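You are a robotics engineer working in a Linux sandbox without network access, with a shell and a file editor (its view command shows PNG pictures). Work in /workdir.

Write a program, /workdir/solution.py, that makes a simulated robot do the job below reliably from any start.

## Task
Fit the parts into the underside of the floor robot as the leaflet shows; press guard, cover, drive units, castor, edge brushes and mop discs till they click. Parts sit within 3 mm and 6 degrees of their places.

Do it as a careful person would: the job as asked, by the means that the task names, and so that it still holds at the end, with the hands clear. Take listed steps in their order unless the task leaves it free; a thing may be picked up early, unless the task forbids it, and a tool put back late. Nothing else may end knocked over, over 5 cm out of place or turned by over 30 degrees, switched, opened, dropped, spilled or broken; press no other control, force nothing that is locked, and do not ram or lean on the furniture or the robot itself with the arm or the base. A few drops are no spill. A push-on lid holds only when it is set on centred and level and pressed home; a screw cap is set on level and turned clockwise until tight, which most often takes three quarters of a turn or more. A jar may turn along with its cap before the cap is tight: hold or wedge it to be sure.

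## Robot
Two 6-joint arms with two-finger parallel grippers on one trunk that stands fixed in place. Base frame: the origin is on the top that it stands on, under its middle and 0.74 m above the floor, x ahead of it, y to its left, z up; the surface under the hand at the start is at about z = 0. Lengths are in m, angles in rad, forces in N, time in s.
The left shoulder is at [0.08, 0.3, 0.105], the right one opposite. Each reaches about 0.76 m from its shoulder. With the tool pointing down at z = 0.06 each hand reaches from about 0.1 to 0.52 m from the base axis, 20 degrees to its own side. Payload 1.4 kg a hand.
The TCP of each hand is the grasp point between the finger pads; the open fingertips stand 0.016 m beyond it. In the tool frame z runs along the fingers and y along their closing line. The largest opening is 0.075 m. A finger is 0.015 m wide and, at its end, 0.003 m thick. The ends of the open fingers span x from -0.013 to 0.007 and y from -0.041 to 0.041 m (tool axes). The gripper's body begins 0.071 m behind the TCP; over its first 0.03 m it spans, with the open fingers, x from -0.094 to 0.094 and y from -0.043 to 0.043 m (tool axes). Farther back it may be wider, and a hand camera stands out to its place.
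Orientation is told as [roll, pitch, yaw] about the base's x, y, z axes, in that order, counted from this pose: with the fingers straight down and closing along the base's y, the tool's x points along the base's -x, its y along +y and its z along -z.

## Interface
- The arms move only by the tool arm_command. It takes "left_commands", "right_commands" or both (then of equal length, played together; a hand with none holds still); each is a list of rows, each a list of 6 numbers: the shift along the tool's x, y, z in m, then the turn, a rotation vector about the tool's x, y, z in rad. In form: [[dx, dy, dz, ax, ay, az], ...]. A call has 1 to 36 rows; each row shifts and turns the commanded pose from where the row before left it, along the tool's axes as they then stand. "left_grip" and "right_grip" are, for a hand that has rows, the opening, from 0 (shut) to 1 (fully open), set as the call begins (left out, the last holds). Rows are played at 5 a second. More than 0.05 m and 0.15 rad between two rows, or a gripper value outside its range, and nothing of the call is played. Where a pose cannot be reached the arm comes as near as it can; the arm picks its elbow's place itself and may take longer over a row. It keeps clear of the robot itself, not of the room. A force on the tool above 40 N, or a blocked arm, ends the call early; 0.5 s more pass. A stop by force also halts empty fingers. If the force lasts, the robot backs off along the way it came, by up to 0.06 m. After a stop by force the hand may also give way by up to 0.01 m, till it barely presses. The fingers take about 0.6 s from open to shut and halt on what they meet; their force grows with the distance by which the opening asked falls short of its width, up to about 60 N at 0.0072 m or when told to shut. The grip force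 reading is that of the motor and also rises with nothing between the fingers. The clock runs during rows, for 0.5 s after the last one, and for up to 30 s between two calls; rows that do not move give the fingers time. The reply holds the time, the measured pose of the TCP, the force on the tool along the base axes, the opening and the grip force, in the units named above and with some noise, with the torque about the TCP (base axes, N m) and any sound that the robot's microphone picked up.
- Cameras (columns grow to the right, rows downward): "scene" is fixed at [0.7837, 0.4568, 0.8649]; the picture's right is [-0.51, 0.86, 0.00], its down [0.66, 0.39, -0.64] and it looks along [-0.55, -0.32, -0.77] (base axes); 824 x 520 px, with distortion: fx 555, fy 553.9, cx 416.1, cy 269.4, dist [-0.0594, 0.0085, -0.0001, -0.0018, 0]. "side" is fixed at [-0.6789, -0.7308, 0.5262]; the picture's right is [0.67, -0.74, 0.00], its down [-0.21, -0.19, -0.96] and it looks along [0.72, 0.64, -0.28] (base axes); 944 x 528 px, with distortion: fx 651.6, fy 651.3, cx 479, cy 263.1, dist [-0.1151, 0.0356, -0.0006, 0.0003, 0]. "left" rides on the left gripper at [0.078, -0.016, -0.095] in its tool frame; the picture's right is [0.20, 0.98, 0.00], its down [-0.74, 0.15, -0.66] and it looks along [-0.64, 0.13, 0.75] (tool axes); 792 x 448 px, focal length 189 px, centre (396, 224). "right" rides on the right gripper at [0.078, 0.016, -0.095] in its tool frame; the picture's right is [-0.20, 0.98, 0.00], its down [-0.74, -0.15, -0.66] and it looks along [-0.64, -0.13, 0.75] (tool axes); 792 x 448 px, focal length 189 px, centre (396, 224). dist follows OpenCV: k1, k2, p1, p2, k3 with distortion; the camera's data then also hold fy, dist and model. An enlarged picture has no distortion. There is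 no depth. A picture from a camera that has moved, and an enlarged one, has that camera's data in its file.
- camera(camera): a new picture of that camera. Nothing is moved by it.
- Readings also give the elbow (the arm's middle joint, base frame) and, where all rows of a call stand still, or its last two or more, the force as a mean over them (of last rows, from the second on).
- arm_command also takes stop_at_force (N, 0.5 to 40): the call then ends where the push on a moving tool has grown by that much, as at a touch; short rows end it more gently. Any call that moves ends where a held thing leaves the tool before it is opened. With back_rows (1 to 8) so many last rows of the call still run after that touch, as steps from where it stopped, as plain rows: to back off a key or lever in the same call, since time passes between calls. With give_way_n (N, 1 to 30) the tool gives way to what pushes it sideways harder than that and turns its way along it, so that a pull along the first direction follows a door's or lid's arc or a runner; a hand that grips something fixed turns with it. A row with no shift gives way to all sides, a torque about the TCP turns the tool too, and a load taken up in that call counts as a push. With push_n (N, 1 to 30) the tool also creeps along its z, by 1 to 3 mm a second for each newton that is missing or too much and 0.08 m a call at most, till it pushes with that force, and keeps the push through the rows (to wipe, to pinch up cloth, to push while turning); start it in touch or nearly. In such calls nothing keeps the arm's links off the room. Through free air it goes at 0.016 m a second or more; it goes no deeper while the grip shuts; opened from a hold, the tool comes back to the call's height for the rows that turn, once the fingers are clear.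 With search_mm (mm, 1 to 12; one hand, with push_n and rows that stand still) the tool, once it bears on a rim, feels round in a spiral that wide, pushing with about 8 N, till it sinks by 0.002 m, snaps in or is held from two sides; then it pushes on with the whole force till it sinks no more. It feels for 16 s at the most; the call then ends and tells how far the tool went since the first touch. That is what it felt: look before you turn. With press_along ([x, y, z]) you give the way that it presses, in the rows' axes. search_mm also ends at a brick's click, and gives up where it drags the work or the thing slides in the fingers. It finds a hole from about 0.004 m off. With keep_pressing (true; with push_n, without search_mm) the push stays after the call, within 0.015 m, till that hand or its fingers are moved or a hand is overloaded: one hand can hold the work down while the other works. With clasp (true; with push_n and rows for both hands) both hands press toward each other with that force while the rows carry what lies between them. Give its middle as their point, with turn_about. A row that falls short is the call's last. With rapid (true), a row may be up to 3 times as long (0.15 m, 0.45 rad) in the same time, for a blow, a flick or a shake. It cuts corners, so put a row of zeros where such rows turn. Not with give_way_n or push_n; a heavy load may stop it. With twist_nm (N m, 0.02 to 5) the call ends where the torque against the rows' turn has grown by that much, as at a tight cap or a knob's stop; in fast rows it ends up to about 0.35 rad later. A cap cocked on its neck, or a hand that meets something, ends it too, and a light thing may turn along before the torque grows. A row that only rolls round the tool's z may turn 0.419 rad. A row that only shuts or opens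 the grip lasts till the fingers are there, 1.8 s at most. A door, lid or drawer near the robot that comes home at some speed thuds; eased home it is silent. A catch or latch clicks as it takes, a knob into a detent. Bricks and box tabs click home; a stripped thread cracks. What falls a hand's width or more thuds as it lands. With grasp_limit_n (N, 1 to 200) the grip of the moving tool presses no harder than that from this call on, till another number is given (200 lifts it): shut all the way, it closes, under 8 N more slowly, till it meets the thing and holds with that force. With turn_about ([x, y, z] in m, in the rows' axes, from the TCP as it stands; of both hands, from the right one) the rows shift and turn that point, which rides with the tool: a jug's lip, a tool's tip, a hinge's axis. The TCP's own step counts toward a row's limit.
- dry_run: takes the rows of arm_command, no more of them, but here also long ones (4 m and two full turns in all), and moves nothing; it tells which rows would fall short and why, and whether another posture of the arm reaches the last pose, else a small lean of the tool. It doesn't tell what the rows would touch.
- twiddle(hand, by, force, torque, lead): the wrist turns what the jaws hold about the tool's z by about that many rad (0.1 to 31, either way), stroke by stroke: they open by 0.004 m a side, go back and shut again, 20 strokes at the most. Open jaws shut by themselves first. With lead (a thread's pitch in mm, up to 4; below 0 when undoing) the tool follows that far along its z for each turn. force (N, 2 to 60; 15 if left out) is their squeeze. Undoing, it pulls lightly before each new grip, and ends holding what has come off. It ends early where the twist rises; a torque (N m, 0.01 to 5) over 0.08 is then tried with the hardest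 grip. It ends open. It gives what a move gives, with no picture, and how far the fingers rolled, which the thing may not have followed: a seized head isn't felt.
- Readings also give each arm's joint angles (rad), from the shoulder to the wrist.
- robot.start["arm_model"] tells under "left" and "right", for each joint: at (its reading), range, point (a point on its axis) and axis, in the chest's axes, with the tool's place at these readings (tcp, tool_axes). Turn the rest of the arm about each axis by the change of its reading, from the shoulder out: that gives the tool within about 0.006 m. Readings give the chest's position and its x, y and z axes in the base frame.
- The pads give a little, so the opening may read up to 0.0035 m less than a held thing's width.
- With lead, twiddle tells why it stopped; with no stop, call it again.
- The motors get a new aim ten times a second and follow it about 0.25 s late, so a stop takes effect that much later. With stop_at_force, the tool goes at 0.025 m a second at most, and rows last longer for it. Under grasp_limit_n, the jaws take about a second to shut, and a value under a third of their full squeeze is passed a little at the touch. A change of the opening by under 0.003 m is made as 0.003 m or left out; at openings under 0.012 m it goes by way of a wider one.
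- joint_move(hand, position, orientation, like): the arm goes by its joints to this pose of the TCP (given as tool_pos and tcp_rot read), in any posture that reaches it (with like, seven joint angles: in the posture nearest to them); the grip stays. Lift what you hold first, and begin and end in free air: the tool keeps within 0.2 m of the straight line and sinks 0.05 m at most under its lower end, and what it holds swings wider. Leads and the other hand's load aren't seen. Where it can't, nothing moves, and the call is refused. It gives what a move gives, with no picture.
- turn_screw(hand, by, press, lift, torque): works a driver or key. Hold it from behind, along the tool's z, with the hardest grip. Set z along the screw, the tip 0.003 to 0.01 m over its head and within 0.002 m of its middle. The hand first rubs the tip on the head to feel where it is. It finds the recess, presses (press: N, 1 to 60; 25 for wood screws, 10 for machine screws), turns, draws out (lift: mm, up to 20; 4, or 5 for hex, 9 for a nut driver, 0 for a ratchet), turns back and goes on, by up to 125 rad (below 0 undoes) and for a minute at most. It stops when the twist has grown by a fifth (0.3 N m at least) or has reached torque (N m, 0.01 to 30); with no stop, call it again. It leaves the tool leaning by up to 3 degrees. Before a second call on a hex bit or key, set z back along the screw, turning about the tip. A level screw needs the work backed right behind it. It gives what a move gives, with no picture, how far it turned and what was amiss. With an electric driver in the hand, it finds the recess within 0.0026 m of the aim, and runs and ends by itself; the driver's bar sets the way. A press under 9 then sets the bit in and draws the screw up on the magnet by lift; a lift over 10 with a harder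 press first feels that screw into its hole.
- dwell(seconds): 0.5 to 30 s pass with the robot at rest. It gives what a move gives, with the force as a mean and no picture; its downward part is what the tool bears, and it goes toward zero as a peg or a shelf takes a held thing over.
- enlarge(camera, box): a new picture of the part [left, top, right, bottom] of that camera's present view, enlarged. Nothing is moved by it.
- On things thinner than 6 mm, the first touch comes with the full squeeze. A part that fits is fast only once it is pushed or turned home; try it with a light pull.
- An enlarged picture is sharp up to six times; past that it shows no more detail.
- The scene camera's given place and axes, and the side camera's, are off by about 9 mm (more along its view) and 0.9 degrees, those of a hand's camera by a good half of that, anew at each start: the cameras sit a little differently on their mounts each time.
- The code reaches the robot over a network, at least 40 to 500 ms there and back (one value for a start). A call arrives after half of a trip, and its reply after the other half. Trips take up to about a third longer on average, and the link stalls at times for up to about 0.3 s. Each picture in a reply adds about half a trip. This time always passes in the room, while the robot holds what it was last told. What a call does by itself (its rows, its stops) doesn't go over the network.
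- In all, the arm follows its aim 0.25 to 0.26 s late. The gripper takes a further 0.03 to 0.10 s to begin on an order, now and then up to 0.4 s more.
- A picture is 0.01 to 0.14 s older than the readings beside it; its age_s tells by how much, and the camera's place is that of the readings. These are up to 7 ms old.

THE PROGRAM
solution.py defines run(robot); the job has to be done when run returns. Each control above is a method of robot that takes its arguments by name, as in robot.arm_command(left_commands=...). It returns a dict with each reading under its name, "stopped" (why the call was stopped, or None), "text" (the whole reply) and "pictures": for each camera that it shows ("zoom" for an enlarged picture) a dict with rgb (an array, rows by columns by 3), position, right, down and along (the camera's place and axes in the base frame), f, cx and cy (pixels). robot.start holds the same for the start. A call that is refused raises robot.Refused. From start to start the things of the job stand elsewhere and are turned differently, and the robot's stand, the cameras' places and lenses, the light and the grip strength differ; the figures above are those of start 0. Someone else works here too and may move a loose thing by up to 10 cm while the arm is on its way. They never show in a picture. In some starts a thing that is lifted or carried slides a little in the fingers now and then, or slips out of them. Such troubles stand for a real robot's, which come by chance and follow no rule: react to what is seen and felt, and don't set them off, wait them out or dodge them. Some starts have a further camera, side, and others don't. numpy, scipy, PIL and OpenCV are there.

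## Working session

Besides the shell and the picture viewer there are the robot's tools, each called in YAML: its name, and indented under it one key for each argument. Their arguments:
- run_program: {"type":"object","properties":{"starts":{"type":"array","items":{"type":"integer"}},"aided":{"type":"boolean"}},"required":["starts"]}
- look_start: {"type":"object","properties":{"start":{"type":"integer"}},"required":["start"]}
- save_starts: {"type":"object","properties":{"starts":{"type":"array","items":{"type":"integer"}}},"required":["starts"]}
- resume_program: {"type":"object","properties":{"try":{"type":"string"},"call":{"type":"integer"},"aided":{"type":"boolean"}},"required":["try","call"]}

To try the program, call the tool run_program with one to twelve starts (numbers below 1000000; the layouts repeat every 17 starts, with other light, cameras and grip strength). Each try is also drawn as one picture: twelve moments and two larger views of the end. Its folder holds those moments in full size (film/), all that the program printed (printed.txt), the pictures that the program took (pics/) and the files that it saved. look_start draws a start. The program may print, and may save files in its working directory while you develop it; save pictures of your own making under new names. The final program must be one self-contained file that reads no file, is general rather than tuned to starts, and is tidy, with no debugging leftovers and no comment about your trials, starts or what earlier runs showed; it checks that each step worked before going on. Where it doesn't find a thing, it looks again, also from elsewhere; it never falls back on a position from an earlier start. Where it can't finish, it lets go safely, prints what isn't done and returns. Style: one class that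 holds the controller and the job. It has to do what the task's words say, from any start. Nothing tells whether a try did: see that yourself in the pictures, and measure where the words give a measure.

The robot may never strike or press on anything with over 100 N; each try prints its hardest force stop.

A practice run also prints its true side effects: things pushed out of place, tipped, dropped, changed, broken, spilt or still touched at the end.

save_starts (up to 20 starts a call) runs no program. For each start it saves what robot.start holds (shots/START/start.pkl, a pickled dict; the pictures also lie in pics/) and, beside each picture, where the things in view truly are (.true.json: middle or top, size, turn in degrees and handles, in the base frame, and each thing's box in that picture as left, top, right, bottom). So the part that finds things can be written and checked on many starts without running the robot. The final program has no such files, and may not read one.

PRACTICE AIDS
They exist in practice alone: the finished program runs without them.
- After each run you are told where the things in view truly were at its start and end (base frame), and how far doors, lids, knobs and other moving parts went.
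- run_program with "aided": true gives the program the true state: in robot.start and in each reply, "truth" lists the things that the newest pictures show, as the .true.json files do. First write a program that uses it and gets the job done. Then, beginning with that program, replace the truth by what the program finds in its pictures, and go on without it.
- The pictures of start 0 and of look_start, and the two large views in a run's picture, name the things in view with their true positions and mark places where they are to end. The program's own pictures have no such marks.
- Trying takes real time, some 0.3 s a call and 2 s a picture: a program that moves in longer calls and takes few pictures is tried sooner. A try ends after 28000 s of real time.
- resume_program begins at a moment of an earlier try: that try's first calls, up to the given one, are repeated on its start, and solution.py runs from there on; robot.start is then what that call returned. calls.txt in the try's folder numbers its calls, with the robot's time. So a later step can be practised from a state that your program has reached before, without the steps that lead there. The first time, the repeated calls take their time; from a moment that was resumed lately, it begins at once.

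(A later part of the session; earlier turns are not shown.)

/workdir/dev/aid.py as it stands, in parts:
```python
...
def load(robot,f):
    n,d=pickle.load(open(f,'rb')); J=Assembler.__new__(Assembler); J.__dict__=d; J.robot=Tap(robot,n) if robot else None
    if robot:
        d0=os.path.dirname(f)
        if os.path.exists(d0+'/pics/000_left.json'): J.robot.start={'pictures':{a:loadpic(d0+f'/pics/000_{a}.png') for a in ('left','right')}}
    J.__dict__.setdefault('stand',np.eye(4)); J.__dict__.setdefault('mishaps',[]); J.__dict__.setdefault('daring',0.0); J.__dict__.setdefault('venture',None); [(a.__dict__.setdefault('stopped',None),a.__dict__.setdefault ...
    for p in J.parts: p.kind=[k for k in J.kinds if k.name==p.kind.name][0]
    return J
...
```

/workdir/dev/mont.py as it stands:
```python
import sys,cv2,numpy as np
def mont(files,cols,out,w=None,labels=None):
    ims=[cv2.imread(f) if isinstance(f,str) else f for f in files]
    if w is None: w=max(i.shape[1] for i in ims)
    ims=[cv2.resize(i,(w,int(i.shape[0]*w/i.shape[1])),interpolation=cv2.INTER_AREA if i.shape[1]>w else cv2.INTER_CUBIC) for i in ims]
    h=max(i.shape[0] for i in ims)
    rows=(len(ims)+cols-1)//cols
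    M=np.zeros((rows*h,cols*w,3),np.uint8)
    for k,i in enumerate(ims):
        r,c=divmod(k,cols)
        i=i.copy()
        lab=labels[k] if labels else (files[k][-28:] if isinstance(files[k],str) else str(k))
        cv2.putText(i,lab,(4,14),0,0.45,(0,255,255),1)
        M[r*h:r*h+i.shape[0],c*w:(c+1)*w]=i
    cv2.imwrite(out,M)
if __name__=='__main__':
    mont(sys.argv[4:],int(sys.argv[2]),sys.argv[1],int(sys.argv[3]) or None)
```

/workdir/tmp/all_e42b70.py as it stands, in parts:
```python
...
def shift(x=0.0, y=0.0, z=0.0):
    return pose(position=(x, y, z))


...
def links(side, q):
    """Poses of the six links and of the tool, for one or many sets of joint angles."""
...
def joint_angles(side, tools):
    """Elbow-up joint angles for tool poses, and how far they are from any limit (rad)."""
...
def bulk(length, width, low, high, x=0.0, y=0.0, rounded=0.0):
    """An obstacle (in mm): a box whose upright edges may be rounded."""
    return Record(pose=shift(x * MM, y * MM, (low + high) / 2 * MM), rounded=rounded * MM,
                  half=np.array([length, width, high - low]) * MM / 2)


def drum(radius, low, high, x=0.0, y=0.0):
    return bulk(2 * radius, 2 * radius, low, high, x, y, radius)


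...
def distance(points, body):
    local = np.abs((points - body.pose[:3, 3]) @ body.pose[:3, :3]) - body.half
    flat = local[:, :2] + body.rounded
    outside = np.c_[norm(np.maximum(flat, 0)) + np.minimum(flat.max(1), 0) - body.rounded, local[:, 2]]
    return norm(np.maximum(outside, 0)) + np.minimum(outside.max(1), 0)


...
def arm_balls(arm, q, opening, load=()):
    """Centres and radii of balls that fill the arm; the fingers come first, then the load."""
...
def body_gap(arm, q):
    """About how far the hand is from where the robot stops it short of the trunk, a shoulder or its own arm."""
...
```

```bash
cd /workdir; cat dev/src/i_search.py dev/src/f_parts.py; cat dev/stub_full.py
```

```text
    # -------------------------------------------------------- searching

    def ground(self, spots):
        """The height of the table, the board or the floor robot under each spot."""
        on_board = (np.abs(carry(inverse(self.board), spots)[:, :2]) < BOARD_HALF).all(1)
        on_deck = norm((spots - self.deck[:3, 3])[:, :2]) < 0.137
        return np.where(on_deck, DECK_HEIGHT, on_board * BOARD_HEIGHT)

    def uneven(self, kind, place):
        """Whether a part that lies there may well lie tilted."""
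        middle = kind.model.centre
        levels = self.ground(carry(place, middle + 1.2 * (kind.corners - middle)))
        return np.ptp(levels) > 0 or levels[0] == DECK_HEIGHT or tilt_of(place) > 2

    def patch_spots(self, middle, with_deck):
        """The spots of a square patch where a missing part may lie."""
        spots = middle + np.mgrid[-15:16, -15:16, 0:1].reshape(3, -1).T * 8 * MM
        spots[:, 2] = self.ground(spots)
        free = clearances(spots + [0, 0, 11 * MM], 0.0, self.obstacles()) > 3 * MM
        return spots[free & (with_deck | (spots[:, 2] < DECK_HEIGHT))]

    def patch_views(self, spots, tried):
        """Two views of the spots, if possible by the hand on their side."""
        views = []
        for arm in self.arms[::1 if spots[:, 1].mean() > 0 else -1]:
            for _ in range(2 - len(views)):
                with suppress(RuntimeError):
                    view = self.view_from_elsewhere(arm, spots[::len(spots) // 40 + 1] + [0, 0, 0.02], 0.27, tried)
                    views.append(self.covered(view))
                    views[-1].blockers.append((self.deck_model.hulls, self.deck))
        return views

    def examine(self, start, views):
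        """The fit of a kind of part to the views, near a pose at which it may lie."""
        kind = start.kind
        tilt, height = (0.16, 6 * MM) if self.uneven(kind, start.pose) else (0.03, 2 * MM)
        covariance = np.diag([5 * MM, 5 * MM, height, tilt, tilt, 0.12]) ** 2
        guess = anneal(kind.sketch, start.pose, covariance, views)
        if guess.score < 0.4:
            return Record(kind=kind, pose=guess.pose, quality=0.0)
        place = refine(kind.model, guess.pose, views, np.linalg.inv(covariance), (6, 4, 3), start.pose).pose
        places = look_alikes(kind, place)
        fits = [[verify(kind.model, each, view) for view in views] for each in places]
        best = np.argmax([sum(found.merit for found in each) for each in fits])
        return Record(kind=kind, pose=places[best], quality=np.mean([found.quality for found in fits[best]]))

    def recognise(self, spots, views, missing, finds):
        """Adds to finds the fits of the missing parts to the likeliest places among the spots."""
        def sure():
            return [find for _, find in self.allot(missing, finds) if find.quality > SURE]

        def wanted(kind):
            return sum(part.kind is kind for part in missing) > sum(find.kind is kind for find in sure())

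        def barring(kind):
            return [find for find in sure() if find.kind is kind or find.quality > TRUSTED]

        tried, known = [], None
        while known != len(sure()):
            known, starts = len(sure()), []
            for kind, side in [(kind, side) for kind in self.kinds for side in kind.sides if wanted(kind)]:
                taken = [body for find in barring(kind) for body in placed(find.kind.bulks, find.pose)]
                free = spots[clearances(spots + [0, 0, 11 * MM], 0.0, taken) > 6 * MM]
                count = 36 if abs(side[2, 2]) < 0.9 else 1 if kind.round else 18
                stances = resting(kind, side, np.arange(count) * np.pi / 18)
                starts += [Record(kind=kind, pose=start, score=score) for start, score in
                           prospects(kind.sketch, stances, free, views, 4 * MM, 2 + len(kind.seats)) if score > 0.08]
            for start in sorted(starts, key=lambda start: -start.score):
                new = not any(other.kind is start.kind and np.allclose(other.pose, start.pose) for other in tried)
                if new and wanted(start.kind) and not any(overlap(start, find) for find in barring(start.kind)):
                    tried.append(start)
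                    finds.append(self.examine(start, views))

    def allot(self, missing, finds):
        """Pairs of a missing part and the best find of its kind that nothing else lies on."""
        pairs, taken = [], [part for part in self.parts if part.pose is not None and part.seat is None]
        for find in sorted(finds, key=lambda find: -find.quality):
            vacant = [part for part in missing if part.kind is find.kind and all(part is not p for p, _ in pairs)]
            fitted = [part for part in self.parts if part.kind is find.kind and part.seat is not None]
            if vacant and find.quality > SEEN and not any(overlap(find, other) for other in taken + fitted):
                pairs.append((vacant[0], find))
                taken.append(find)
        return pairs

    def confirm(self, find, finds, tried):
        """Settles a doubtful find by a closer look, against the other fits of its kind at that place."""
        rivals = [other.pose for other in finds if other.kind is find.kind and other.quality and overlap(other, find)]
        find.quality, doubt = 0.0, np.diag([3 * MM] * 3 + [0.05] * 3) ** 2
        for arm in self.arms[::1 if find.pose[1, 3] > 0 else -1]:
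            with suppress(RuntimeError):
                view = self.covered(self.view_from_elsewhere(arm, carry(find.pose, find.kind.corners), 0.2, tried))
                view.blockers.append((self.deck_model.hulls, self.deck))
                found = max((locate(find.kind.model, place, doubt, [view]) for place in rivals), key=lambda f: f.merit)
                self.trace("confirm", view, find.kind.model, found, find.pose)
                if found.quality > 0.38 and found.edge > 0.65:
                    find.pose, find.quality = found.pose, max(found.quality, SURE + 0.01)
                return

    def survey(self, missing, finds, tried):
        """Looks over the table, patch by patch and twice if need be, until there is a sure find for each part."""
        lasts = [part.last[:3, 3] * [1, 1, 0] for part in missing if part.last is not None]
        middles = sorted(lasts + self.patches(), key=lambda at: min([norm(at - last) for last in lasts], default=0))
        for number, middle in enumerate(lasts + 2 * middles):
            spots = self.patch_spots(middle, bool(lasts))
            views = self.patch_views(spots, tried) if len(spots) > 30 else []
            if views:
                self.recognise(spots, views, missing, finds)
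            self.trace("patch", number, middle.round(2), len(views), [(f.kind.name[:9], round(float(f.quality), 2)) for _, f in self.allot(missing, finds)])
            while True:
                pairs = self.allot(missing, finds)
                doubtful = [find for _, find in pairs if find.quality <= SURE]
                if not doubtful or (len(pairs) < len(missing) and number < len(middles)):
                    break
                self.confirm(doubtful[-1], finds, tried)
            if len(pairs) == len(missing):
                break
        return pairs

    def search(self):
        """Finds the parts whose places are not known. Raises LookupError if one is nowhere to be seen."""
        missing, tried = [part for part in self.parts if part.pose is None], []
        pairs = self.survey(missing, [], tried)
        if len(pairs) < len(missing):
            pairs = self.survey(missing, [find for _, find in pairs if find.quality > TRUSTED], tried)
        for part, find in pairs:
            part.pose, part.last = find.pose, None
            self.trace("found", part.kind.name, (part.pose[:3, 3] * 1e3).round(), round(np.degrees(tilt_of(part.pose))), round(find.quality, 2))
        for part in missing:
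            if part.pose is None:
                raise LookupError(f"a {part.kind.name} was not found")

    def patches(self):
        """The middles of the patches around the board, the likeliest first."""
        middles = np.array(list(product(np.arange(-0.6, 0.61, 0.24), np.arange(-0.44, 0.45, 0.22), [0])))
        middles = middles[np.argsort(norm((np.abs(middles) - [0.28, 0, 0]) * [1, 0.9, 1]) + 0.1 * middles[:, 1])]
        middles = carry(self.board, middles)
        return [m for m in middles if min(norm(m[:2] - [0.06, y]) for y in (0.3, -0.3)) < 0.66 and m[0] > -0.15]


# ---------------------------------------------------------------- the parts and how they are held

LYING, UPENDED, CROSSWISE = spin(np.pi / 2, X_AXIS), spin(np.pi, X_AXIS), [spin(-np.pi / 2)]
PINCH = 10 * MM


def grip_of(tool, width, leeway=8 * MM, cost=0.0, seats=False, snug=None):
    """A tool pose in a part's axes. snug: what becomes of it as the jaws square the part.

    leeway: the room on either side of the part between the open fingers. seats: whether it serves to fit the part.
    """
    opening = min(width + 2 * leeway, FULL_OPENING)
    return Record(pose=tool, snug=tool if snug is None else snug, width=width, opening=opening, seats=seats,
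                  cost=cost + 0.4 * (opening - width < 6 * MM))


def grips(width, height, leans, frames=(np.eye(4),), seats=True):
    """Grips that pinch a part at a height (in mm) along the y of each frame, leaning about that line."""
    out = []
    for lean, frame in product(np.radians(leans), frames):
        rise = max(0.0, 6 * np.cos(lean) + 5.5 * abs(np.sin(lean)) - 6) if abs(lean) < 0.6 else 0.0
        tool = shift(z=(height + rise) * MM) @ frame @ pose(TOOL_DOWN) @ spin(lean, Y_AXIS) @ shift(z=-PINCH)
        out.append(grip_of(tool, width * MM, seats=seats))
    return out


def rolled(holds, angles):
    """Shallow grips on the roller that are turned about its axis, either way."""
    return [grip_of(shift(z=16.2 * MM) @ turn @ shift(z=-13.5 * MM) @ grip.pose, grip.width, 6 * MM)
            for turn in spin(np.radians(np.outer(angles, (1, -1)).ravel()), X_AXIS) for grip in holds]


def rough_grips(kind, up):
    """Arrays of grips that take a part askew, off centre or another way across."""
    size, count = kind.model.high - kind.model.low, 12 if kind.round else 4
    frames = np.concatenate([spin(np.arange(count) * 2 * np.pi / count), [LYING, inverse(LYING)]])
    widths = np.abs(frames[:, :3, 1]) @ size
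    widths[:count] = size[0] if kind.round else widths[:count]
    which, lean, roll, skew, offset, rise = np.array(list(product(
        np.flatnonzero(widths < 72 * MM), range(0, 360, 10), (0, 5, -5, 10, -10, 20, -20, 30, -30),
        (0, 12, -12, 24, -24), (0,) if kind.round else (0, 0.3, -0.3, 0.6, -0.6), (MM, 4 * MM)))).T
    frames, widths = frames[which.astype(int), :3, :3], widths[which.astype(int)].round(4)
    points = np.where(which[:, None] < count, carry(kind.grips[0].pose, PINCH * Z_AXIS), kind.model.centre)
    points = points + frames[:, :, 0] * size * offset[:, None] / 2 + np.outer(rise, up)
    poses, snug = (pose(frames @ TOOL_DOWN @ Rotation.from_euler("YXZ", angles, degrees=True).as_matrix(), points)
                   @ shift(z=-PINCH) for angles in (np.c_[lean, roll, skew], np.outer(lean, X_AXIS)))
    pads = [points + poses[:, :3, 1] * side * widths[:, None] / 2 for side in (1, -1)]
    keep = np.max([np.min([distance(pad, body) for body in kind.bulks], 0) for pad in pads], 0) < MM
    costs = 2.0 + (roll / 25) ** 2 + (skew / 20) ** 2 + 2 * offset ** 2 + 30 * rise
    return Record(poses=poses[keep], snug=snug[keep], widths=widths[keep], costs=costs[keep])


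def part_kind(name, model, bulks, holds, seats, mouth, turns=2, clicks=False, sides=(), tipped=(), rolls=False, span=5,
              sketch=None):
    """seats: (x, y, z) of the part's foot on the deck. mouth: the height over the deck at which it enters.

    turns: how many ways round it fits. sides: turns that give the other ways in which it may lie.
    tipped: further turns in which it may be set down while it is righted. rolls: all its sides look alike.
    span: the opening of the fingertips that press on its top. sketch: a simpler model to search with.
    """
    ways = np.array(list(product(np.linspace(-1, 1, 5), (-1.0, 0.0, 1.0), (-1.0, 1.0))))
    rims = np.c_[unit(ways[:, :2]), ways[:, 2]]
    corners = np.concatenate([carry(b.pose, b.half * (rims if b.rounded else ways)) for b in bulks])
    seats = [shift(*np.multiply(seat, MM)) for seat in seats]
    return Record(name=name, model=model, sketch=sketch or model, bulks=bulks, grips=holds, corners=corners,
                  seats=seats, mouth=mouth * MM - seats[0][2, 3], turns=turns, round=turns > 2, clicks=clicks,
                  sides=[np.eye(4)] + [spin(np.pi)] * (turns == 1) + list(sides), tipped=[*sides[:1], *tipped],
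                  rolls=rolls, span=span * MM, height=model.high[2],
                  release=max(0.0, 2 * MM - carry(seats[0] @ holds[0].pose, FINGERTIPS)[:, 2].min()))


def part_kinds():
    """The kinds of parts in the order of the leaflet."""
    slight = (0, 10, -10, 20, -20, 30, -30)
    steep = [sign * lean for lean in (40, 45, 50, 70, 90, 110) for sign in (1, -1)]
    all_round = steep + [sign * lean for lean in (130, 135, 140, 165) for sign in (1, -1)]
    pair, both_ways = (1, -1), spin([0, np.pi])
    rolling = rolled(grips(31, 16.5, (0, 15, -15, 30, -30), both_ways), (60, 70, 80, 95, 110, 120, 140, 155, 170))
    return [
        part_kind("brush roller", roller_shape(), [bulk(148, 33, 0, 31)], grips(31, 16.5, slight, both_ways) + rolling,
                  [(0, -2, -14)], 0, turns=1, sides=spin(np.radians([90, 135, 180]), X_AXIS),
                  tipped=spin(np.radians([-90, 135, -135, 28, -28]), X_AXIS), sketch=roller_shape(vanes=False)),
        part_kind("roller guard", frame_shape((165.9, 49), (124.45, 35), 13.05, GREY, 0.0), [bulk(166, 49, 0, 13)],
                  grips(49, 9.5, slight), [(0, -2, 0)], 8, clicks=True, span=39),
        part_kind("battery", battery_shape(), [bulk(71, 37, 0, 32)],
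                  grips(37, 21, slight) + grips(70.5, 16, all_round, CROSSWISE, seats=False),
                  [(0, 68, -24)], 0, span=15, sides=[LYING, UPENDED], rolls=True),
        part_kind("battery cover", shape(block(79.7, 45.75, 0, 11.95, COAL, bevel=0.5)), [bulk(80, 46, 0, 12)],
                  grips(46, 9, slight), [(0, 68, 0)], 8, clicks=True, span=20),
        part_kind("drive unit", drive_shape(), [bulk(29, 71, 0, 34), bulk(18, 44, 34, 53)],
                  grips(29, 22, slight, CROSSWISE) + grips(71, 21, steep, seats=False)
                  + grips(52.5, 26, (70, 90, 110, -70, -90, -110), [LYING], seats=False),
                  [(108 * side, -4, -24) for side in pair], 0, clicks=True, sides=[ALONG_X]),
        part_kind("castor", castor_shape(), [drum(14.5, 0, 46)],
                  grips(29, 22, slight, CROSSWISE) + grips(29, 22, steep, CROSSWISE, seats=False),
                  [(0, 116, -24)], 0, turns=24, clicks=True, sides=[LYING]),
        part_kind("dust box", frame_shape((65.7, 51.7), (60.95, 46.75), 33.6, CLEAR, 0.2, CLEAR), [bulk(66, 52, 0, 34)],
                  grips(52, 23, slight), [(0, -80, -24)], 0, span=46.5),
        part_kind("filter", frame_shape((58.7, 44.6), (51.8, 37.3), 18.5, ORANGE, 1.1, WHITE), [bulk(59, 45, 0, 19)],
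                  grips(45, 15, slight), [(0, -80, 0)], 10, span=38),
        part_kind("edge brush", brush_shape(), [drum(12, 0, 22), drum(36, 0, 6)], grips(24, 16, slight),
                  [(84 * side, 83, 0) for side in pair], 10.5, turns=24, clicks=True),
        part_kind("mop disc", mop_shape(), [drum(28.5, 0, 21)], grips(57, 13, slight),
                  [(69 * side, -82, 0) for side in pair], 10, turns=24, clicks=True)]


DECK_BULKS = [drum(140, -62, 0)] + [drum(r, 0, 12, side * x, y) for side in (1, -1)
                                    for r, x, y in ((8, 69, -82), (5, 84, 83))]
TRUNK_BULKS = [drum(52, 0, 42), drum(42, 0, 105), drum(27, 0, 900)]
STAND_BULKS = TRUNK_BULKS + [body for y in (300, -300) for body in (
    drum(42, 0, 70, 60, y), drum(55, 65, 155, 60, y), bulk(76, 204, 0, 5, 60, y))]


def spins(kind):
    return spin(np.arange(kind.turns) * 2 * np.pi / kind.turns)


def resting(kind, side, yaws):
    """The part on one of its sides at several yaws, with its middle over the origin and its foot at height 0."""
    return spin(yaws) @ shift(*-carry(side, kind.model.centre)[:2], -carry(side, kind.model.corners)[:, 2].min()) @ side


def look_alikes(kind, place):
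    """The pose and those in which a part would look much the same."""
    axis = np.eye(3)[np.abs(place[2, :3]).argmax()] if not kind.round else unit(place[2, :3] * [1, 1, 0])
    turns = [spin(np.pi)] * (kind.turns == 1) + [spin(np.pi, axis)] * int(tilt_of(place) > 0.8)
    turns = [LYING, UPENDED, inverse(LYING)] if kind.rolls else turns
    return [place] + [place @ shift(z=16.5 * MM) @ turn @ shift(z=-16.5 * MM) for turn in turns]


def overlap(one, other):
    """Whether two things, each with a kind and a pose, take up the same space."""
    middle = one.kind.model.centre
    core = middle + np.multiply.outer([0.0, 0.3, 0.6], one.kind.corners[:30] - middle).reshape(-1, 3)
    return distance(carry(one.pose, core), placed(other.kind.bulks, other.pose)[0]).min() < 0


def yaw_of(place):
    return np.arctan2(place[1, 0], place[0, 0])


def level(place, height):
    """The same place and yaw, lying flat at a height."""
    return shift(place[0, 3], place[1, 3], height) @ spin(yaw_of(place))


def tilt_of(place):
    return np.arccos(np.clip(place[..., 2, 2], -1, 1))


def raised(poses, height):
    return shift(z=height) @ poses


def upward(tool):
    """The direction nearest to straight up in which open fingers slide off what is between them."""
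    return unit(Z_AXIS - tool[..., 2, 1:2] * tool[..., :3, 1])


def carrying(costs, ends):
    """The least cost of the carries that link the given places with each place, and with each grip of each arm.

    costs: of each hold, by arm, place, way round and grip. Each hold costs a half on top of that.
    """
    lying = np.where(np.isin(np.arange(costs.shape[1]), ends), 0.0, np.inf)[:, None, None]
    best = costs.min(2, keepdims=True) + 0.5
    for _ in range(6):
        held = (best + lying).min(1, keepdims=True)
        lying = np.minimum(lying, (best + held).min((0, 3))[..., None])
    return lying, held
import sys; sys.path.insert(0,'/workdir/dev')
from aid import *
def run(robot):
    t0=time.time(); J=Assembler(Tap(robot)); J.run(); print('real',round(time.time()-t0))
```

```bash
cd /workdir; ls runs/038_start250 | head -80 | tr '\n' ' '; grep -n "found\|patch" runs/038_start250/log.txt | head -20; grep -n "found" runs/037_start250/log.txt | head -20; cat runs/038_start250/printed.txt | tail -30
```

```text
c194.pkl c204.pkl c220.pkl c241.pkl c263.pkl c283.pkl c303.pkl c335.pkl c343.pkl c369.pkl c399.pkl c426.pkl c433.pkl c437.pkl c471.pkl calls.txt film film.png log.txt pics printed.txt solution.py v0204_confirm.jpg v0210_part.jpg v0211_part.jpg v0212_part.jpg v0215_part.jpg v0216_part.jpg v0217_part.jpg v0227_deck.jpg v0231_part.jpg v0232_part.jpg v0233_part.jpg v0236_part.jpg v0237_part.jpg v0238_part.jpg v0247_deck.jpg v0251_part.jpg v0252_part.jpg v0253_part.jpg v0258_part.jpg v0259_part.jpg v0260_part.jpg v0269_deck.jpg v0273_part.jpg v0274_part.jpg v0275_part.jpg v0278_part.jpg v0279_part.jpg v0280_part.jpg v0289_deck.jpg v0293_part.jpg v0294_part.jpg v0295_part.jpg v0298_part.jpg v0299_part.jpg v0300_part.jpg v0309_deck.jpg v0312_part.jpg v0315_part.jpg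 v0316_part.jpg v0317_part.jpg v0324_part.jpg v0325_part.jpg v0326_part.jpg v0329_part.jpg v0330_part.jpg v0341_part.jpg v0342_part.jpg v0343_part.jpg v0345_part.jpg v0346_part.jpg v0347_part.jpg v0350_part.jpg v0351_part.jpg v0352_part.jpg v0359_part.jpg v0360_part.jpg v0361_part.jpg v0364_part.jpg 10:>> 202 patch 0 [0.12 0.16 0.  ] 2 [('brush rol', 0.52)]
14:>> 204 found brush roller [ 94. 190.  31.] 169 0.58
160:>> 139 found battery cover [  84. -104.   -1.] 0 0.79
161:>> 139 found mop disc [ 232. -476.   12.] 0 0.75
162:>> 139 found filter [ 359. -564.   11.] 1 0.74
163:>> 139 found roller guard [376.  56.  11.] 1 0.74
164:>> 139 found edge brush [297. 115.  12.] 0 0.74
165:>> 139 found edge brush [150.  59.   7.] 12 0.73
166:>> 139 found battery [302.   2.  12.] 1 0.71
167:>> 139 found drive unit [ 441. -480.    8.] 3 0.68
168:>> 139 found mop disc [ 143. -500.    2.] 0 0.65
169:>> 139 found drive unit [ 466. -447.   23.] 91 0.65
170:>> 139 found castor [ 480. -541.   25.] 91 0.62
171:>> 139 found dust box [ 360. -436.    9.] 3 0.61
172:>> 139 found brush roller [482.  97.  10.] 1 0.57
459:>> 363 found brush roller [ 95. 193.  11.] 8 0.57
548:>> 423 found brush roller [ 91. 193.   7.] 11 0.57
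Trying again: the fingers do not get around the brush roller.
Trying again: the fingers do not get around the brush roller.
Trying again: the fingers do not get around the brush roller.
Trying again: the fingers do not get around the brush roller.
Trying again: the fingers do not get around the brush roller.
real 590
```

```bash
cd /workdir; python dev/mont.py tmp/m.jpg 2 800 runs/038_start250/v0421_part.jpg runs/038_start250/v0431_part.jpg runs/038_start250/v0439_part.jpg runs/038_start250/v0450_part.jpg; ls runs/038_start250/film
```

```text
00_0s.png
01_31s.png
02_72s.png
03_129s.png
04_170s.png
05_217s.png
06_325s.png
07_429s.png
08_558s.png
09_845s.png
10_1099s.png
11_1312s.png
```

View /workdir/tmp/m.jpg

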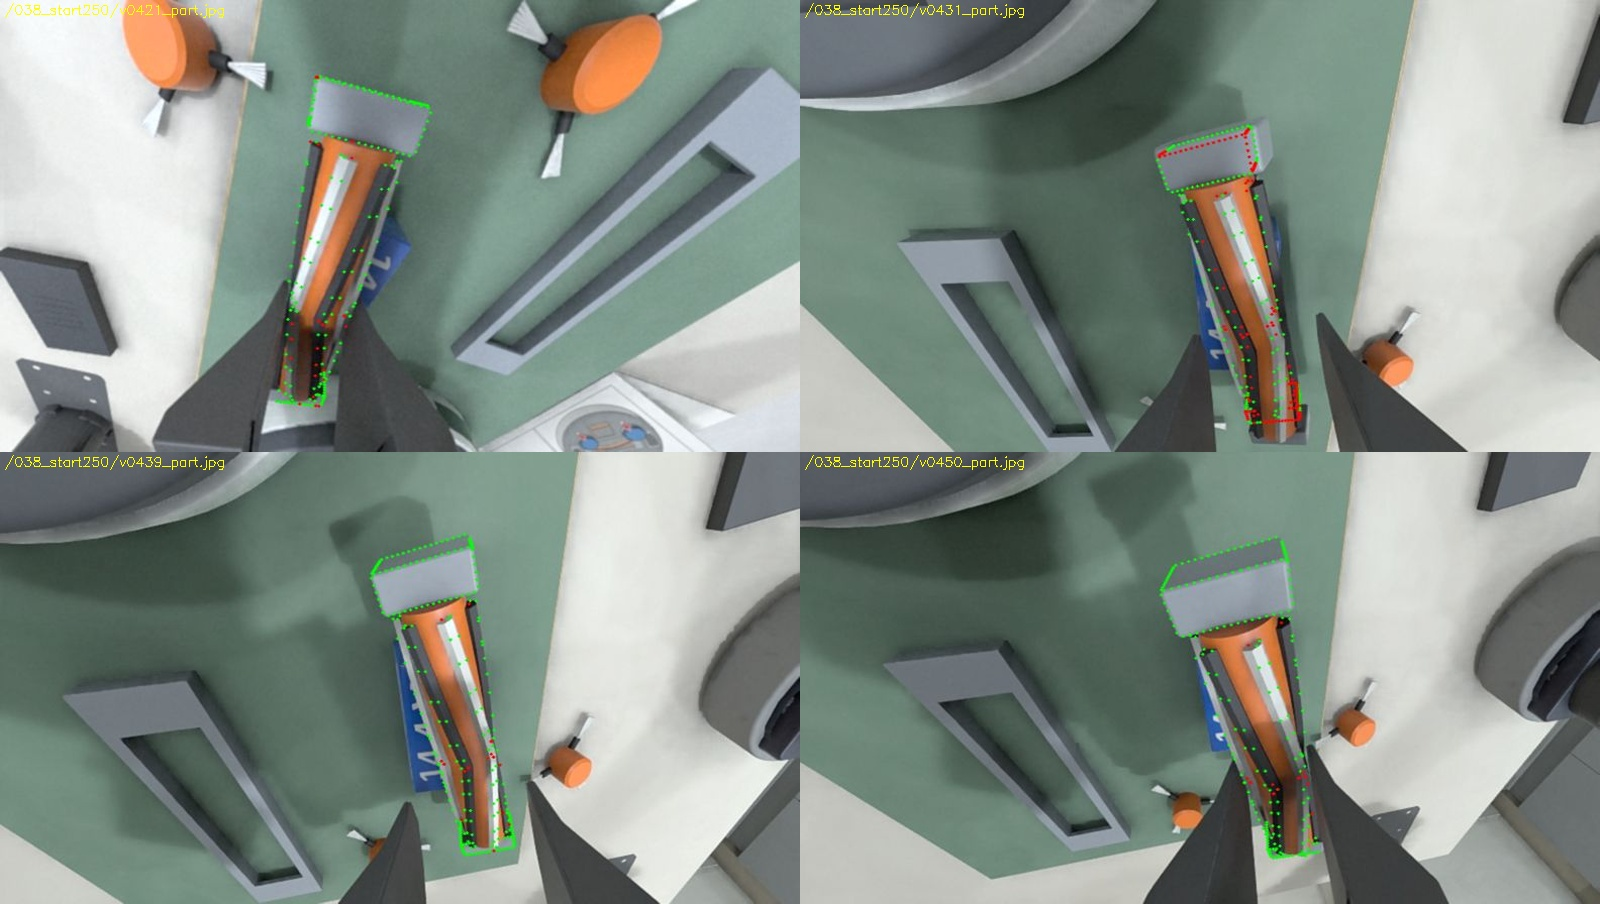

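```bash
cd /workdir; cat dev/src/e_arm.py | sed -n 60,200p; cat dev/aid.py | head -120
```

```text
def true_tool(arm, q):
    return true_links(arm, q)[-1]


def mount(arm, errors=None):
    """The camera's pose in the tool's axes."""
    errors = arm.errors if errors is None else errors
    return nudge(arm.given_mount, errors[9:15])


def true_camera(arm, q, errors=None):
    return true_links(arm, q, errors)[-1] @ mount(arm, errors)


def solve(arm, tools):
    """The joint readings at which the tool truly has these poses, and their slack."""
    bent, slack = joint_angles(arm.side, shift(*-arm.errors[6:9]) @ tools)
    q = bent - bending(bent - bending(bent, arm.errors), arm.errors)
    return q, np.minimum(slack, np.minimum(q - JOINT_LIMITS[0], JOINT_LIMITS[1] - q).min(-1))


def camera_jacobian(arm, q, point):
    """How a point that is fixed to the camera moves and turns with the arm's errors."""
    camera = true_camera(arm, q)
    pivot = carry(inverse(camera), point)
    return np.stack([gap(camera, true_camera(arm, q, arm.errors + step), pivot) / 1e-6
                     for step in 1e-6 * np.eye(len(arm.errors))], 1)


def calibrate(arm):
    """Fits the arm's errors to the camera poses that its pictures gave."""
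    readings = np.array([s.q for s in arm.sightings])
    cameras = np.array([s.camera for s in arm.sightings])
    weights = np.array([s.weight for s in arm.sightings])

    def misfit(errors):
        steps = (weights @ gap(cameras, true_camera(arm, readings, errors))[..., None])[..., 0]
        return np.r_[(steps / (1 + (norm(steps)[:, None] / 4) ** 2) ** 0.25).ravel(), errors / ERROR_SIGMAS]

    best = least_squares(misfit, arm.errors, x_scale=ERROR_SIGMAS)
    arm.errors, arm.covariance = best.x, np.linalg.inv(best.jac.T @ best.jac)


def rows_through(start, poses):
    """Rows for arm_command that lead from start through the poses."""
    steps = inverse(np.concatenate([[start], poses[:-1]])) @ poses
    return np.c_[steps[:, :3, 3], rotvec(steps[:, :3, :3])]


# ---------------------------------------------------------------- room for the arms

def bulk(length, width, low, high, x=0.0, y=0.0, rounded=0.0):
    """An obstacle (in mm): a box whose upright edges may be rounded."""
    return Record(pose=shift(x * MM, y * MM, (low + high) / 2 * MM), rounded=rounded * MM,
                  half=np.array([length, width, high - low]) * MM / 2)


def drum(radius, low, high, x=0.0, y=0.0):
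    return bulk(2 * radius, 2 * radius, low, high, x, y, radius)


def placed(bulks, place):
    return [Record(pose=place @ b.pose, half=b.half, rounded=b.rounded) for b in bulks]


def distance(points, body):
    local = np.abs((points - body.pose[:3, 3]) @ body.pose[:3, :3]) - body.half
    flat = local[:, :2] + body.rounded
    outside = np.c_[norm(np.maximum(flat, 0)) + np.minimum(flat.max(1), 0) - body.rounded, local[:, 2]]
    return norm(np.maximum(outside, 0)) + np.minimum(outside.max(1), 0)


def clearances(centres, radii, bulks, enough=0.03):
    """For each ball, the gap to the table or the nearest obstacle, up to what is enough."""
    points, radii = centres.reshape(-1, 3), np.broadcast_to(radii, centres.shape[:-1]).ravel()
    gaps = np.minimum(points[:, 2] - radii, enough)
    x, y, z = np.ascontiguousarray(points.T)
    reach = radii + enough
    for body in bulks:
        middle, size = body.pose[:3, 3], np.abs(body.pose[:3, :3]) @ body.half
        near = np.flatnonzero(z - reach < middle[2] + size[2])
        for along, axis in ((y, 1), (x, 0)):
            near = near[np.abs(along[near] - middle[axis]) < size[axis] + reach[near]]
        gaps[near] = np.minimum(gaps[near], distance(points[near], body) - radii[near])
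    return gaps.reshape(centres.shape[:-1])


def finger_balls():
    """Balls (x, y, z, radius) that fill a finger whose inner face is y = 0."""
    balls = []
    for z, count in ((14.5, 3), (10, 3), (4, 3), (-3, 3), (-11, 4), (-21, 4), (-33, 4), (-47, 4), (-58, 4)):
        radius = np.interp(z, [-50, -12, 16], [12.5, 4, 1.4])
        back = np.interp(z, [-60, -38, -10, 12, 16], [-88, -50, -26, -7, -5.5])
        balls += [(x, radius, z, radius) for x in np.linspace(back + radius, 5.5 - radius, count)]
    return np.array(balls) * MM


FINGER_BALLS = finger_balls()
PALM_BALLS = MM * np.array(
    [(x, y, -93, 22) for x in (-72, -44, -16) for y in (-21, 21)]
    + [(x, y, -77, 6) for x in (-88, 0) for y in (-40, 0, 40)]
    + [(-44, 0, -128, 35), (-44, 0, -166, 38), (15, 0, -130, 14), (45, 0, -119, 14)])
LINK_BALLS = {1: [(0, 0, z, 42) for z in (190, 264)], 2: [(-60, 0, z, 38) for z in (40, 110, 180, 245)],
              3: [(-40, 0, 74, 45), (-65, 0, 74, 38)]}


def arm_balls(arm, q, opening, load=()):
    """Centres and radii of balls that fill the arm; the fingers come first, then the load."""
    frames = true_links(arm, q)
    jaw = pose(position=np.multiply.outer(opening / 2, Y_AXIS))
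    hand = np.vstack([np.reshape(load, (-1, 4)), PALM_BALLS,
                      np.r_[arm.given_mount[:3, 3] + [7 * MM, 0, -9 * MM], 19 * MM]])
    groups = [(frames[-1] @ np.diag([1, side, 1, 1]) @ jaw, FINGER_BALLS) for side in (1, -1)]
    groups += [(frames[-1], hand)] + [(frames[k], np.array(balls) * MM) for k, balls in LINK_BALLS.items()]
    return (np.concatenate([carry(frame, balls[:, :3]) for frame, balls in groups], -2),
            np.concatenate([balls[:, 3] for _, balls in groups]))


def body_gap(arm, q):
    """About how far the hand is from where the robot stops it short of the trunk, a shoulder or its own arm."""
    nominal = Record(**{**vars(arm), "errors": 0 * arm.errors})
    centres, radii = arm_balls(nominal, q, 50 * MM)
    margins = np.r_[[29] * 2 * len(FINGER_BALLS), [0] * len(PALM_BALLS), 17] * MM
    hand = centres[..., :len(margins), :]
    bases = [body for y in (300, -300) for body in (bulk(22, 166, 0, 42, 60, y), drum(39, 0, 144, 60, y))]
    gaps = [distance(hand.reshape(-1, 3), body) for body in bases + TRUNK_BULKS]
    gaps.append(distance(carry(inverse(links(arm.side, q)[1]), hand).reshape(-1, 3), drum(25, 0, 264)))
    return (np.min(gaps, 0).reshape(hand.shape[:-1]) - radii[:len(margins)] - margins).min(-1)


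def arm_bulks(arm, q):
    """The arm as obstacles for the other one, which the robot keeps well away from it."""
    centres, radii = arm_balls(arm, q, FULL_OPENING)
    centres = np.vstack([centres, carry(true_links(arm, q)[1], np.outer((0.06, 0.125), Z_AXIS))])
    return [placed([drum(r + 18, -r - 18, r + 18)], shift(*centre))[0]
            for centre, r in zip(centres, np.r_[radii / MM, 42, 42]) if r > 12]
from lib import *
NAMES=dict(zip(["brush roller","roller guard","battery pack","battery cover","drive unit","ball castor","dust box","filter cassette","edge brush","mop disc"],range(10)))
def things_of(d):
    return d if isinstance(d,list) else d.get('things',d)
def true_pose(kind,t):
    R=spin(np.radians(t['yaw']))
    if t['tilt']>60: R=R@kind.tipped[0]
    return shift(*t['centre'])@R@shift(*-kind.model.centre)
def true_deck(ts):
    t=[t for t in ts if t['name']=='floor robot'][0]; return shift(*t['centre'][:2],DECK_HEIGHT)@spin(np.radians(t['yaw']))
def all_truth(n):
    out={}
    for f in sorted(glob.glob(f'/workdir/shots/{n%17}/pics/*.true.json')):
        for t in things_of(json.load(open(f))): out[t['name'],tuple(t['centre'])]=t
    return list(out.values())
def adopt(J,ts):
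    W=J.deck@inverse(true_deck(ts)); J.parts=[]
    if J.board is None: J.board=shift(J.deck[0,3]-0.008,J.deck[1,3])@spin(-np.pi/2); J.leaflet=J.board@shift(y=0.172)
    for t in ts:
        if t['name'] in NAMES:
            k=J.kinds[NAMES[t['name']]]; J.parts.append(Record(kind=k,pose=W@true_pose(k,t),seat=None,tilt=t['tilt'],clicked=False,presses=0,last=None))
        if t['name']=='floor robot board':
            J.board=W@shift(*t['centre'][:2])@spin(np.radians(t['yaw']))
            if J.board[0,1]<0: J.board=J.board@spin(np.pi)
            J.leaflet=J.board@shift(y=0.172)
    for p in J.parts:
        if 1<p.tilt<60:
            c=carry(inverse(J.board),p.pose[:3,3])[:2]; k=np.argmax(np.abs(c)-[.39,.16]); out=J.board[:3,k]*np.sign(c[k])
            p.pose=nudge(p.pose,np.r_[0,0,0,cross(Z_AXIS,out)*np.radians(p.tilt)],p.kind.model.centre)
class Fake:
    def __init__(s,n): s.start=pickle.load(open(f'/workdir/shots/{n}/start.pkl','rb'))
class Tap:
    """logs calls, counts them"""
    def __init__(s,robot,count=0): s.r=robot; s.n=count; s.start=robot.start; s.Refused=robot.Refused; s.f=open('log.txt','a'); s.last=None
    def note(s,*a): print(*a,file=s.f,flush=True)
    def __getattr__(s,name):
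        def call(**k):
            s.n+=1; r=getattr(s.r,name)(**k); s.last=r
            o={a:(len(b) if a.endswith('commands') else np.round(b,3) if a!='camera' and a!='hand' else b) for a,b in k.items() if a not in('like','position','orientation')}
            h=k.get('hand') or ('left' if 'left_commands' in k else 'right' if 'right_commands' in k else None)
            extra=[l for l in r['text'].split('\n') if not l.startswith(('t:','left_','right_','chest','left joints','right joints','stopped'))]
            s.note(s.n,name,' '.join(f'{a}={b}' for a,b in o.items()),*(('z',round(r[h+'_tool_pos'][2]*1e3,1),'F',r[h+'_wrist_force'],'op',r[h+'_opening'],r[h+'_grasp_force']) if h else ()),r['stopped'] or '',' | '.join(extra)[:400] if h else '')
            return r
        return call
def save(J,name):
    r=J.robot; J.robot=None; pickle.dump((r.n,J.__dict__),open(name+'.pkl','wb')); J.robot=r; r.note('checkpoint',name,r.n)
def load(robot,f):
    n,d=pickle.load(open(f,'rb')); J=Assembler.__new__(Assembler); J.__dict__=d; J.robot=Tap(robot,n) if robot else None
    if robot:
        d0=os.path.dirname(f)
        if os.path.exists(d0+'/pics/000_left.json'): J.robot.start={'pictures':{a:loadpic(d0+f'/pics/000_{a}.png') for a in ('left','right')}}
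    J.__dict__.setdefault('stand',np.eye(4)); J.__dict__.setdefault('mishaps',[]); J.__dict__.setdefault('daring',0.0); J.__dict__.setdefault('venture',None); [(a.__dict__.setdefault('stopped',None),a.__dict__.setdefault('balks',0)) for a in J.arms]; J.kinds=part_kinds(); J.deck_model=deck_shape()
    for p in J.parts: p.kind=[k for k in J.kinds if k.name==p.kind.name][0]
    return J
def fmt(T): return np.r_[T[:3,3]*1e3,np.degrees(rotvec(T[:3,:3]))].round(1)
def fgap(g): return np.r_[g[:3]*1e3,np.degrees(g[3:])].round(1)
def _trace(self,tag,*a):
    if self.robot is None or not hasattr(self.robot,'note'): return
    if len(a)>=4 and hasattr(a[0],'image'):
        view,model,found,start=a[:4]
        if start is None: return self.robot.note('   ',tag,'nothing')
        self.robot.note('   ',tag,f'q {found.quality:.2f} c {found.colour:.2f} e {found.edge:.2f} s {found.support:.2f} n {found.count}',fgap(gap(start,found.pose,model.centre)),*a[4:])
        cv2.imwrite(f'v{self.robot.n:04d}_{tag}{"b"*len(glob.glob(f"v{self.robot.n:04d}_{tag}*"))}.jpg',draw(view,model,found.pose),[1,80])
    elif tag=='checkpoint': save(self,f'c{self.robot.n}')
    elif tag=='move':
        m=a[0]; self.robot.note('>>',self.robot.n,m.part.kind.name,m.arm.name,f'grip {fgap(gap(m.part.kind.grips[0].pose,m.grip.pose)).round()} cost {m.grip.cost:.1f} total {m.total:.1f} from',(m.start[:3,3]*1e3).round(),f'tilt {np.degrees(tilt_of(m.start)):.0f} to','seat' if m.seat is not None else f'{(m.stand[:3,3]*1e3).round()} tilt {np.degrees(tilt_of(m.stand)):.0f}')
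    elif isinstance(a[0],np.ndarray) and len(a)==1: self.robot.note(' >',self.robot.n,tag,fgap(a[0]))
    else: self.robot.note('>>',self.robot.n,tag,*a)
Assembler.trace=_trace
def view_of(J,arm,f,opening=None):
    p=loadpic(f); q=joint_angles(arm.side,camera_pose(p)@inverse(arm.given_mount))[0]
    v=make_view(p,true_camera(arm,q),[(hand_shape(arm.opening if opening is None else opening).hulls,true_tool(arm,q))],arm.balance); v.q=q; return v
def pic_of(run,call):
    fs=sorted(glob.glob(run+'/pics/*_zoom.png'),key=lambda f:int(os.path.basename(f).split('_')[0]))
    calls=[int(l.split()[0]) for l in open(run+'/log.txt') if l.split()[1:2]==['enlarge']]
    return fs[calls.index(call)-len(calls)]
```

```bash
cd /workdir/dev; cat > t.py <<'EOF'
from aid import *
import re
run='../runs/038_start250'
for c,z in ((241,45.6),(263,40),(283,36.9),(303,45.5)):
    J=load(None,f'{run}/c{c}.pkl'); arm=J.arms[1]
    nominal=Record(**{**vars(arm),'errors':0*arm.errors})
    T=links(arm.side,arm.q)[-1]; T=shift(z=z*1e-3-T[2,3])@T
    q=joint_angles(arm.side,T)[0]
    cs,r=arm_balls(nominal,q,0.043)
    print(c,q.round(2),'gap',(body_gap(arm,q)*1e3).round(1), 'tcp',(T[:3,3]*1e3).round())
    bases=[b for y in (300,-300) for b in (bulk(22,166,0,42,60,y),drum(39,0,144,60,y))]
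    for nm,b in zip(['Lplate','Lbase','Rplate','Rbase','t0','t1','mast'],bases+TRUNK_BULKS):
        d=distance(cs,b)-r; k=d.argmin(); print('   ',nm,k,len(cs),(d[k]*1e3).round(),(cs[k]*1e3).round())
    print('  links',[(l[:3,3]*1e3).round() for l in links(arm.side,q)])
EOF
python t.py
```

```text
241 [1.17 0.8  1.25 1.   0.86 0.6 ] gap 15.6 tcp [111. 152.  46.]
    Lplate 0 89 47.0 [ 97. 176.  47.]
    Lbase 0 89 89.0 [ 97. 176.  47.]
    Rplate 81 89 169.0 [ 120. -156.  238.]
    Rbase 81 89 108.0 [ 120. -156.  238.]
    t0 80 89 120.0 [104.  77. 157.]
    t1 80 89 83.0 [104.  77. 157.]
    mast 80 89 83.0 [104.  77. 157.]
  links [array([  60., -300.,    0.]), array([  68., -282.,  105.]), array([ 141., -107.,  290.]), array([235., 119., 232.]), array([238., 126., 158.]), array([238., 126., 158.]), array([111., 152.,  46.])]
263 [1.22 0.54 1.64 0.56 1.06 0.79] gap 14.2 tcp [110. 153.  40.]
    Lplate 1 89 46.0 [ 96. 177.  42.]
    Lbase 0 89 87.0 [100. 179.  42.]
    Rplate 81 89 187.0 [ 101. -189.  268.]
    Rbase 81 89 105.0 [ 101. -189.  268.]
    t0 80 89 86.0 [ 68.  69. 137.]
    t1 80 89 45.0 [ 68.  69. 137.]
    mast 80 89 51.0 [ 68.  69. 137.]
  links [array([  60., -300.,    0.]), array([  67., -281.,  105.]), array([ 114., -153.,  331.]), array([195.,  68., 239.]), array([205.,  95., 171.]), array([205.,  95., 171.]), array([110., 153.,  40.])]
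283 [1.29 0.37 1.92 0.24 1.28 0.92] gap -1.0 tcp [107. 151.  37.]
    Lplate 2 89 46.0 [ 93. 174.  39.]
    Lbase 0 89 88.0 [100. 178.  40.]
    Rplate 81 89 199.0 [  85. -215.  282.]
    Rbase 81 89 105.0 [  85. -215.  282.]
    t0 80 89 58.0 [ 37.  66. 115.]
    t1 80 89 16.0 [ 37.  66. 115.]
    mast 80 89 30.0 [ 37.  66. 115.]
  links [array([  60., -300.,    0.]), array([  66., -281.,  105.]), array([  92., -189.,  351.]), array([155.,  26., 235.]), array([167.,  66., 174.]), array([167.,  66., 174.]), array([107., 151.,  37.])]
303 [1.17 0.8  1.24 1.   0.86 0.59] gap 15.8 tcp [112. 153.  46.]
    Lplate 0 89 47.0 [ 98. 177.  47.]
    Lbase 0 89 89.0 [ 98. 177.  47.]
    Rplate 81 89 169.0 [ 120. -156.  238.]
    Rbase 81 89 108.0 [ 120. -156.  238.]
    t0 80 89 120.0 [105.  77. 157.]
    t1 80 89 83.0 [105.  77. 157.]
    mast 80 89 84.0 [105.  77. 157.]
  links [array([  60., -300.,    0.]), array([  68., -282.,  105.]), array([ 141., -107.,  289.]), array([236., 119., 232.]), array([239., 126., 159.]), array([239., 126., 159.]), array([112., 153.,  45.])]
```

```bash
cd /workdir; grep -l "meet the robot" runs/0{2,3}*/log.txt | while read f; do echo $f $(grep -c "meet the robot" $f); done
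```

```text
runs/025_start124/log.txt 2
runs/026_start137/log.txt 1
runs/026_start140/log.txt 32
runs/026_start142/log.txt 8
runs/026_start148/log.txt 128
runs/029_start171/log.txt 3
runs/029_start174/log.txt 29
runs/029_start183/log.txt 13
runs/033_start216/log.txt 28
runs/035_start232/log.txt 77
runs/038_start250/log.txt 10
```

```bash
cd /workdir; grep "meet the robot" runs/035_start232/log.txt | cut -c1-60 | awk '{print $3}' | cut -d= -f1 | sort | uniq -c; grep "^>>" runs/035_start232/log.txt | cut -c1-160 | head -30; sed -n 239,241p runs/038_start250/calls.txt | cut -c1-300
```

```text
     77 left_commands
>> 133 patch 0 [0.49 0.51 0.  ] 2 [('brush rol', 0.44)]
>> 135 found brush roller [577. 501.  14.] 89 0.57
>> 135 brush roller left grip [  -2.   13.   -6.   12. -100. -142.] cost 0.0 total 5.1 from [577. 501.  16.] tilt 90 to [ 240. -313.    8.] tilt 28
>> 170 brush roller right grip [ 2.  0.  1.  0. 10.  0.] cost 0.0 total 4.8 from [ 240. -320.    0.] tilt 0 to [ 120. -200.    0.] tilt 0
>> 179 brush roller right grip [ 2.  0.  1.  0. 10.  0.] cost 0.0 total 4.8 from [ 243. -286.    0.] tilt 0 to [ 120. -200.    0.] tilt 0
>> 204 brush roller left grip [  5.  -0.   1.  47.  -0. 174.] cost 0.0 total 2.8 from [ 120. -200.    0.] tilt 0 to [210. 440.  12.] tilt 0
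>> 212 brush roller left grip [  5.  -0.   1.  47.  -0. 174.] cost 0.0 total 2.8 from [ 123. -208.   10.] tilt 1 to [210. 440.  12.] tilt 0
>> 237 TROUBLE the fingers do not get around the brush roller
>> 243 brush roller left grip [  3.  -0.   1.  31.  -0. 177.] cost 0.0 total 4.2 from [ 125. -207.   10.] tilt 1 to [210. 440.  12.] tilt 0
>> 287 TROUBLE the fingers do not get around the brush roller
>> 292 brush roller left grip [  5.  -0.   1.  47.  -0. 174.] cost 0.0 total 6.3 from [ 122. -208.   10.] tilt 2 to [210. 440.  12.] tilt 0
>> 310 TROUBLE the fingers do not get around the brush roller
>> 316 brush roller left grip [  3.  -0.   1.  31.  -0. 177.] cost 0.0 total 7.8 from [ 122. -207.   10.] tilt 2 to [210. 440.  12.] tilt 0
>> 360 TROUBLE the fingers do not get around the brush roller
>> 365 brush roller left grip [ 46.   0.   1.  16.  -0. 179.] cost 2.8 total 8.5 from [ 122. -208.   10.] tilt 2 to [210. 440.  12.] tilt 0
>> 397 brush roller left grip [  0.   0.   0.   0.   0. 180.] cost 0.0 total 1.1 from [210. 440.  12.] tilt 0 to seat
239 797.4 s arm_command
240 798.2 s arm_command
241 800.1 s arm_command
```

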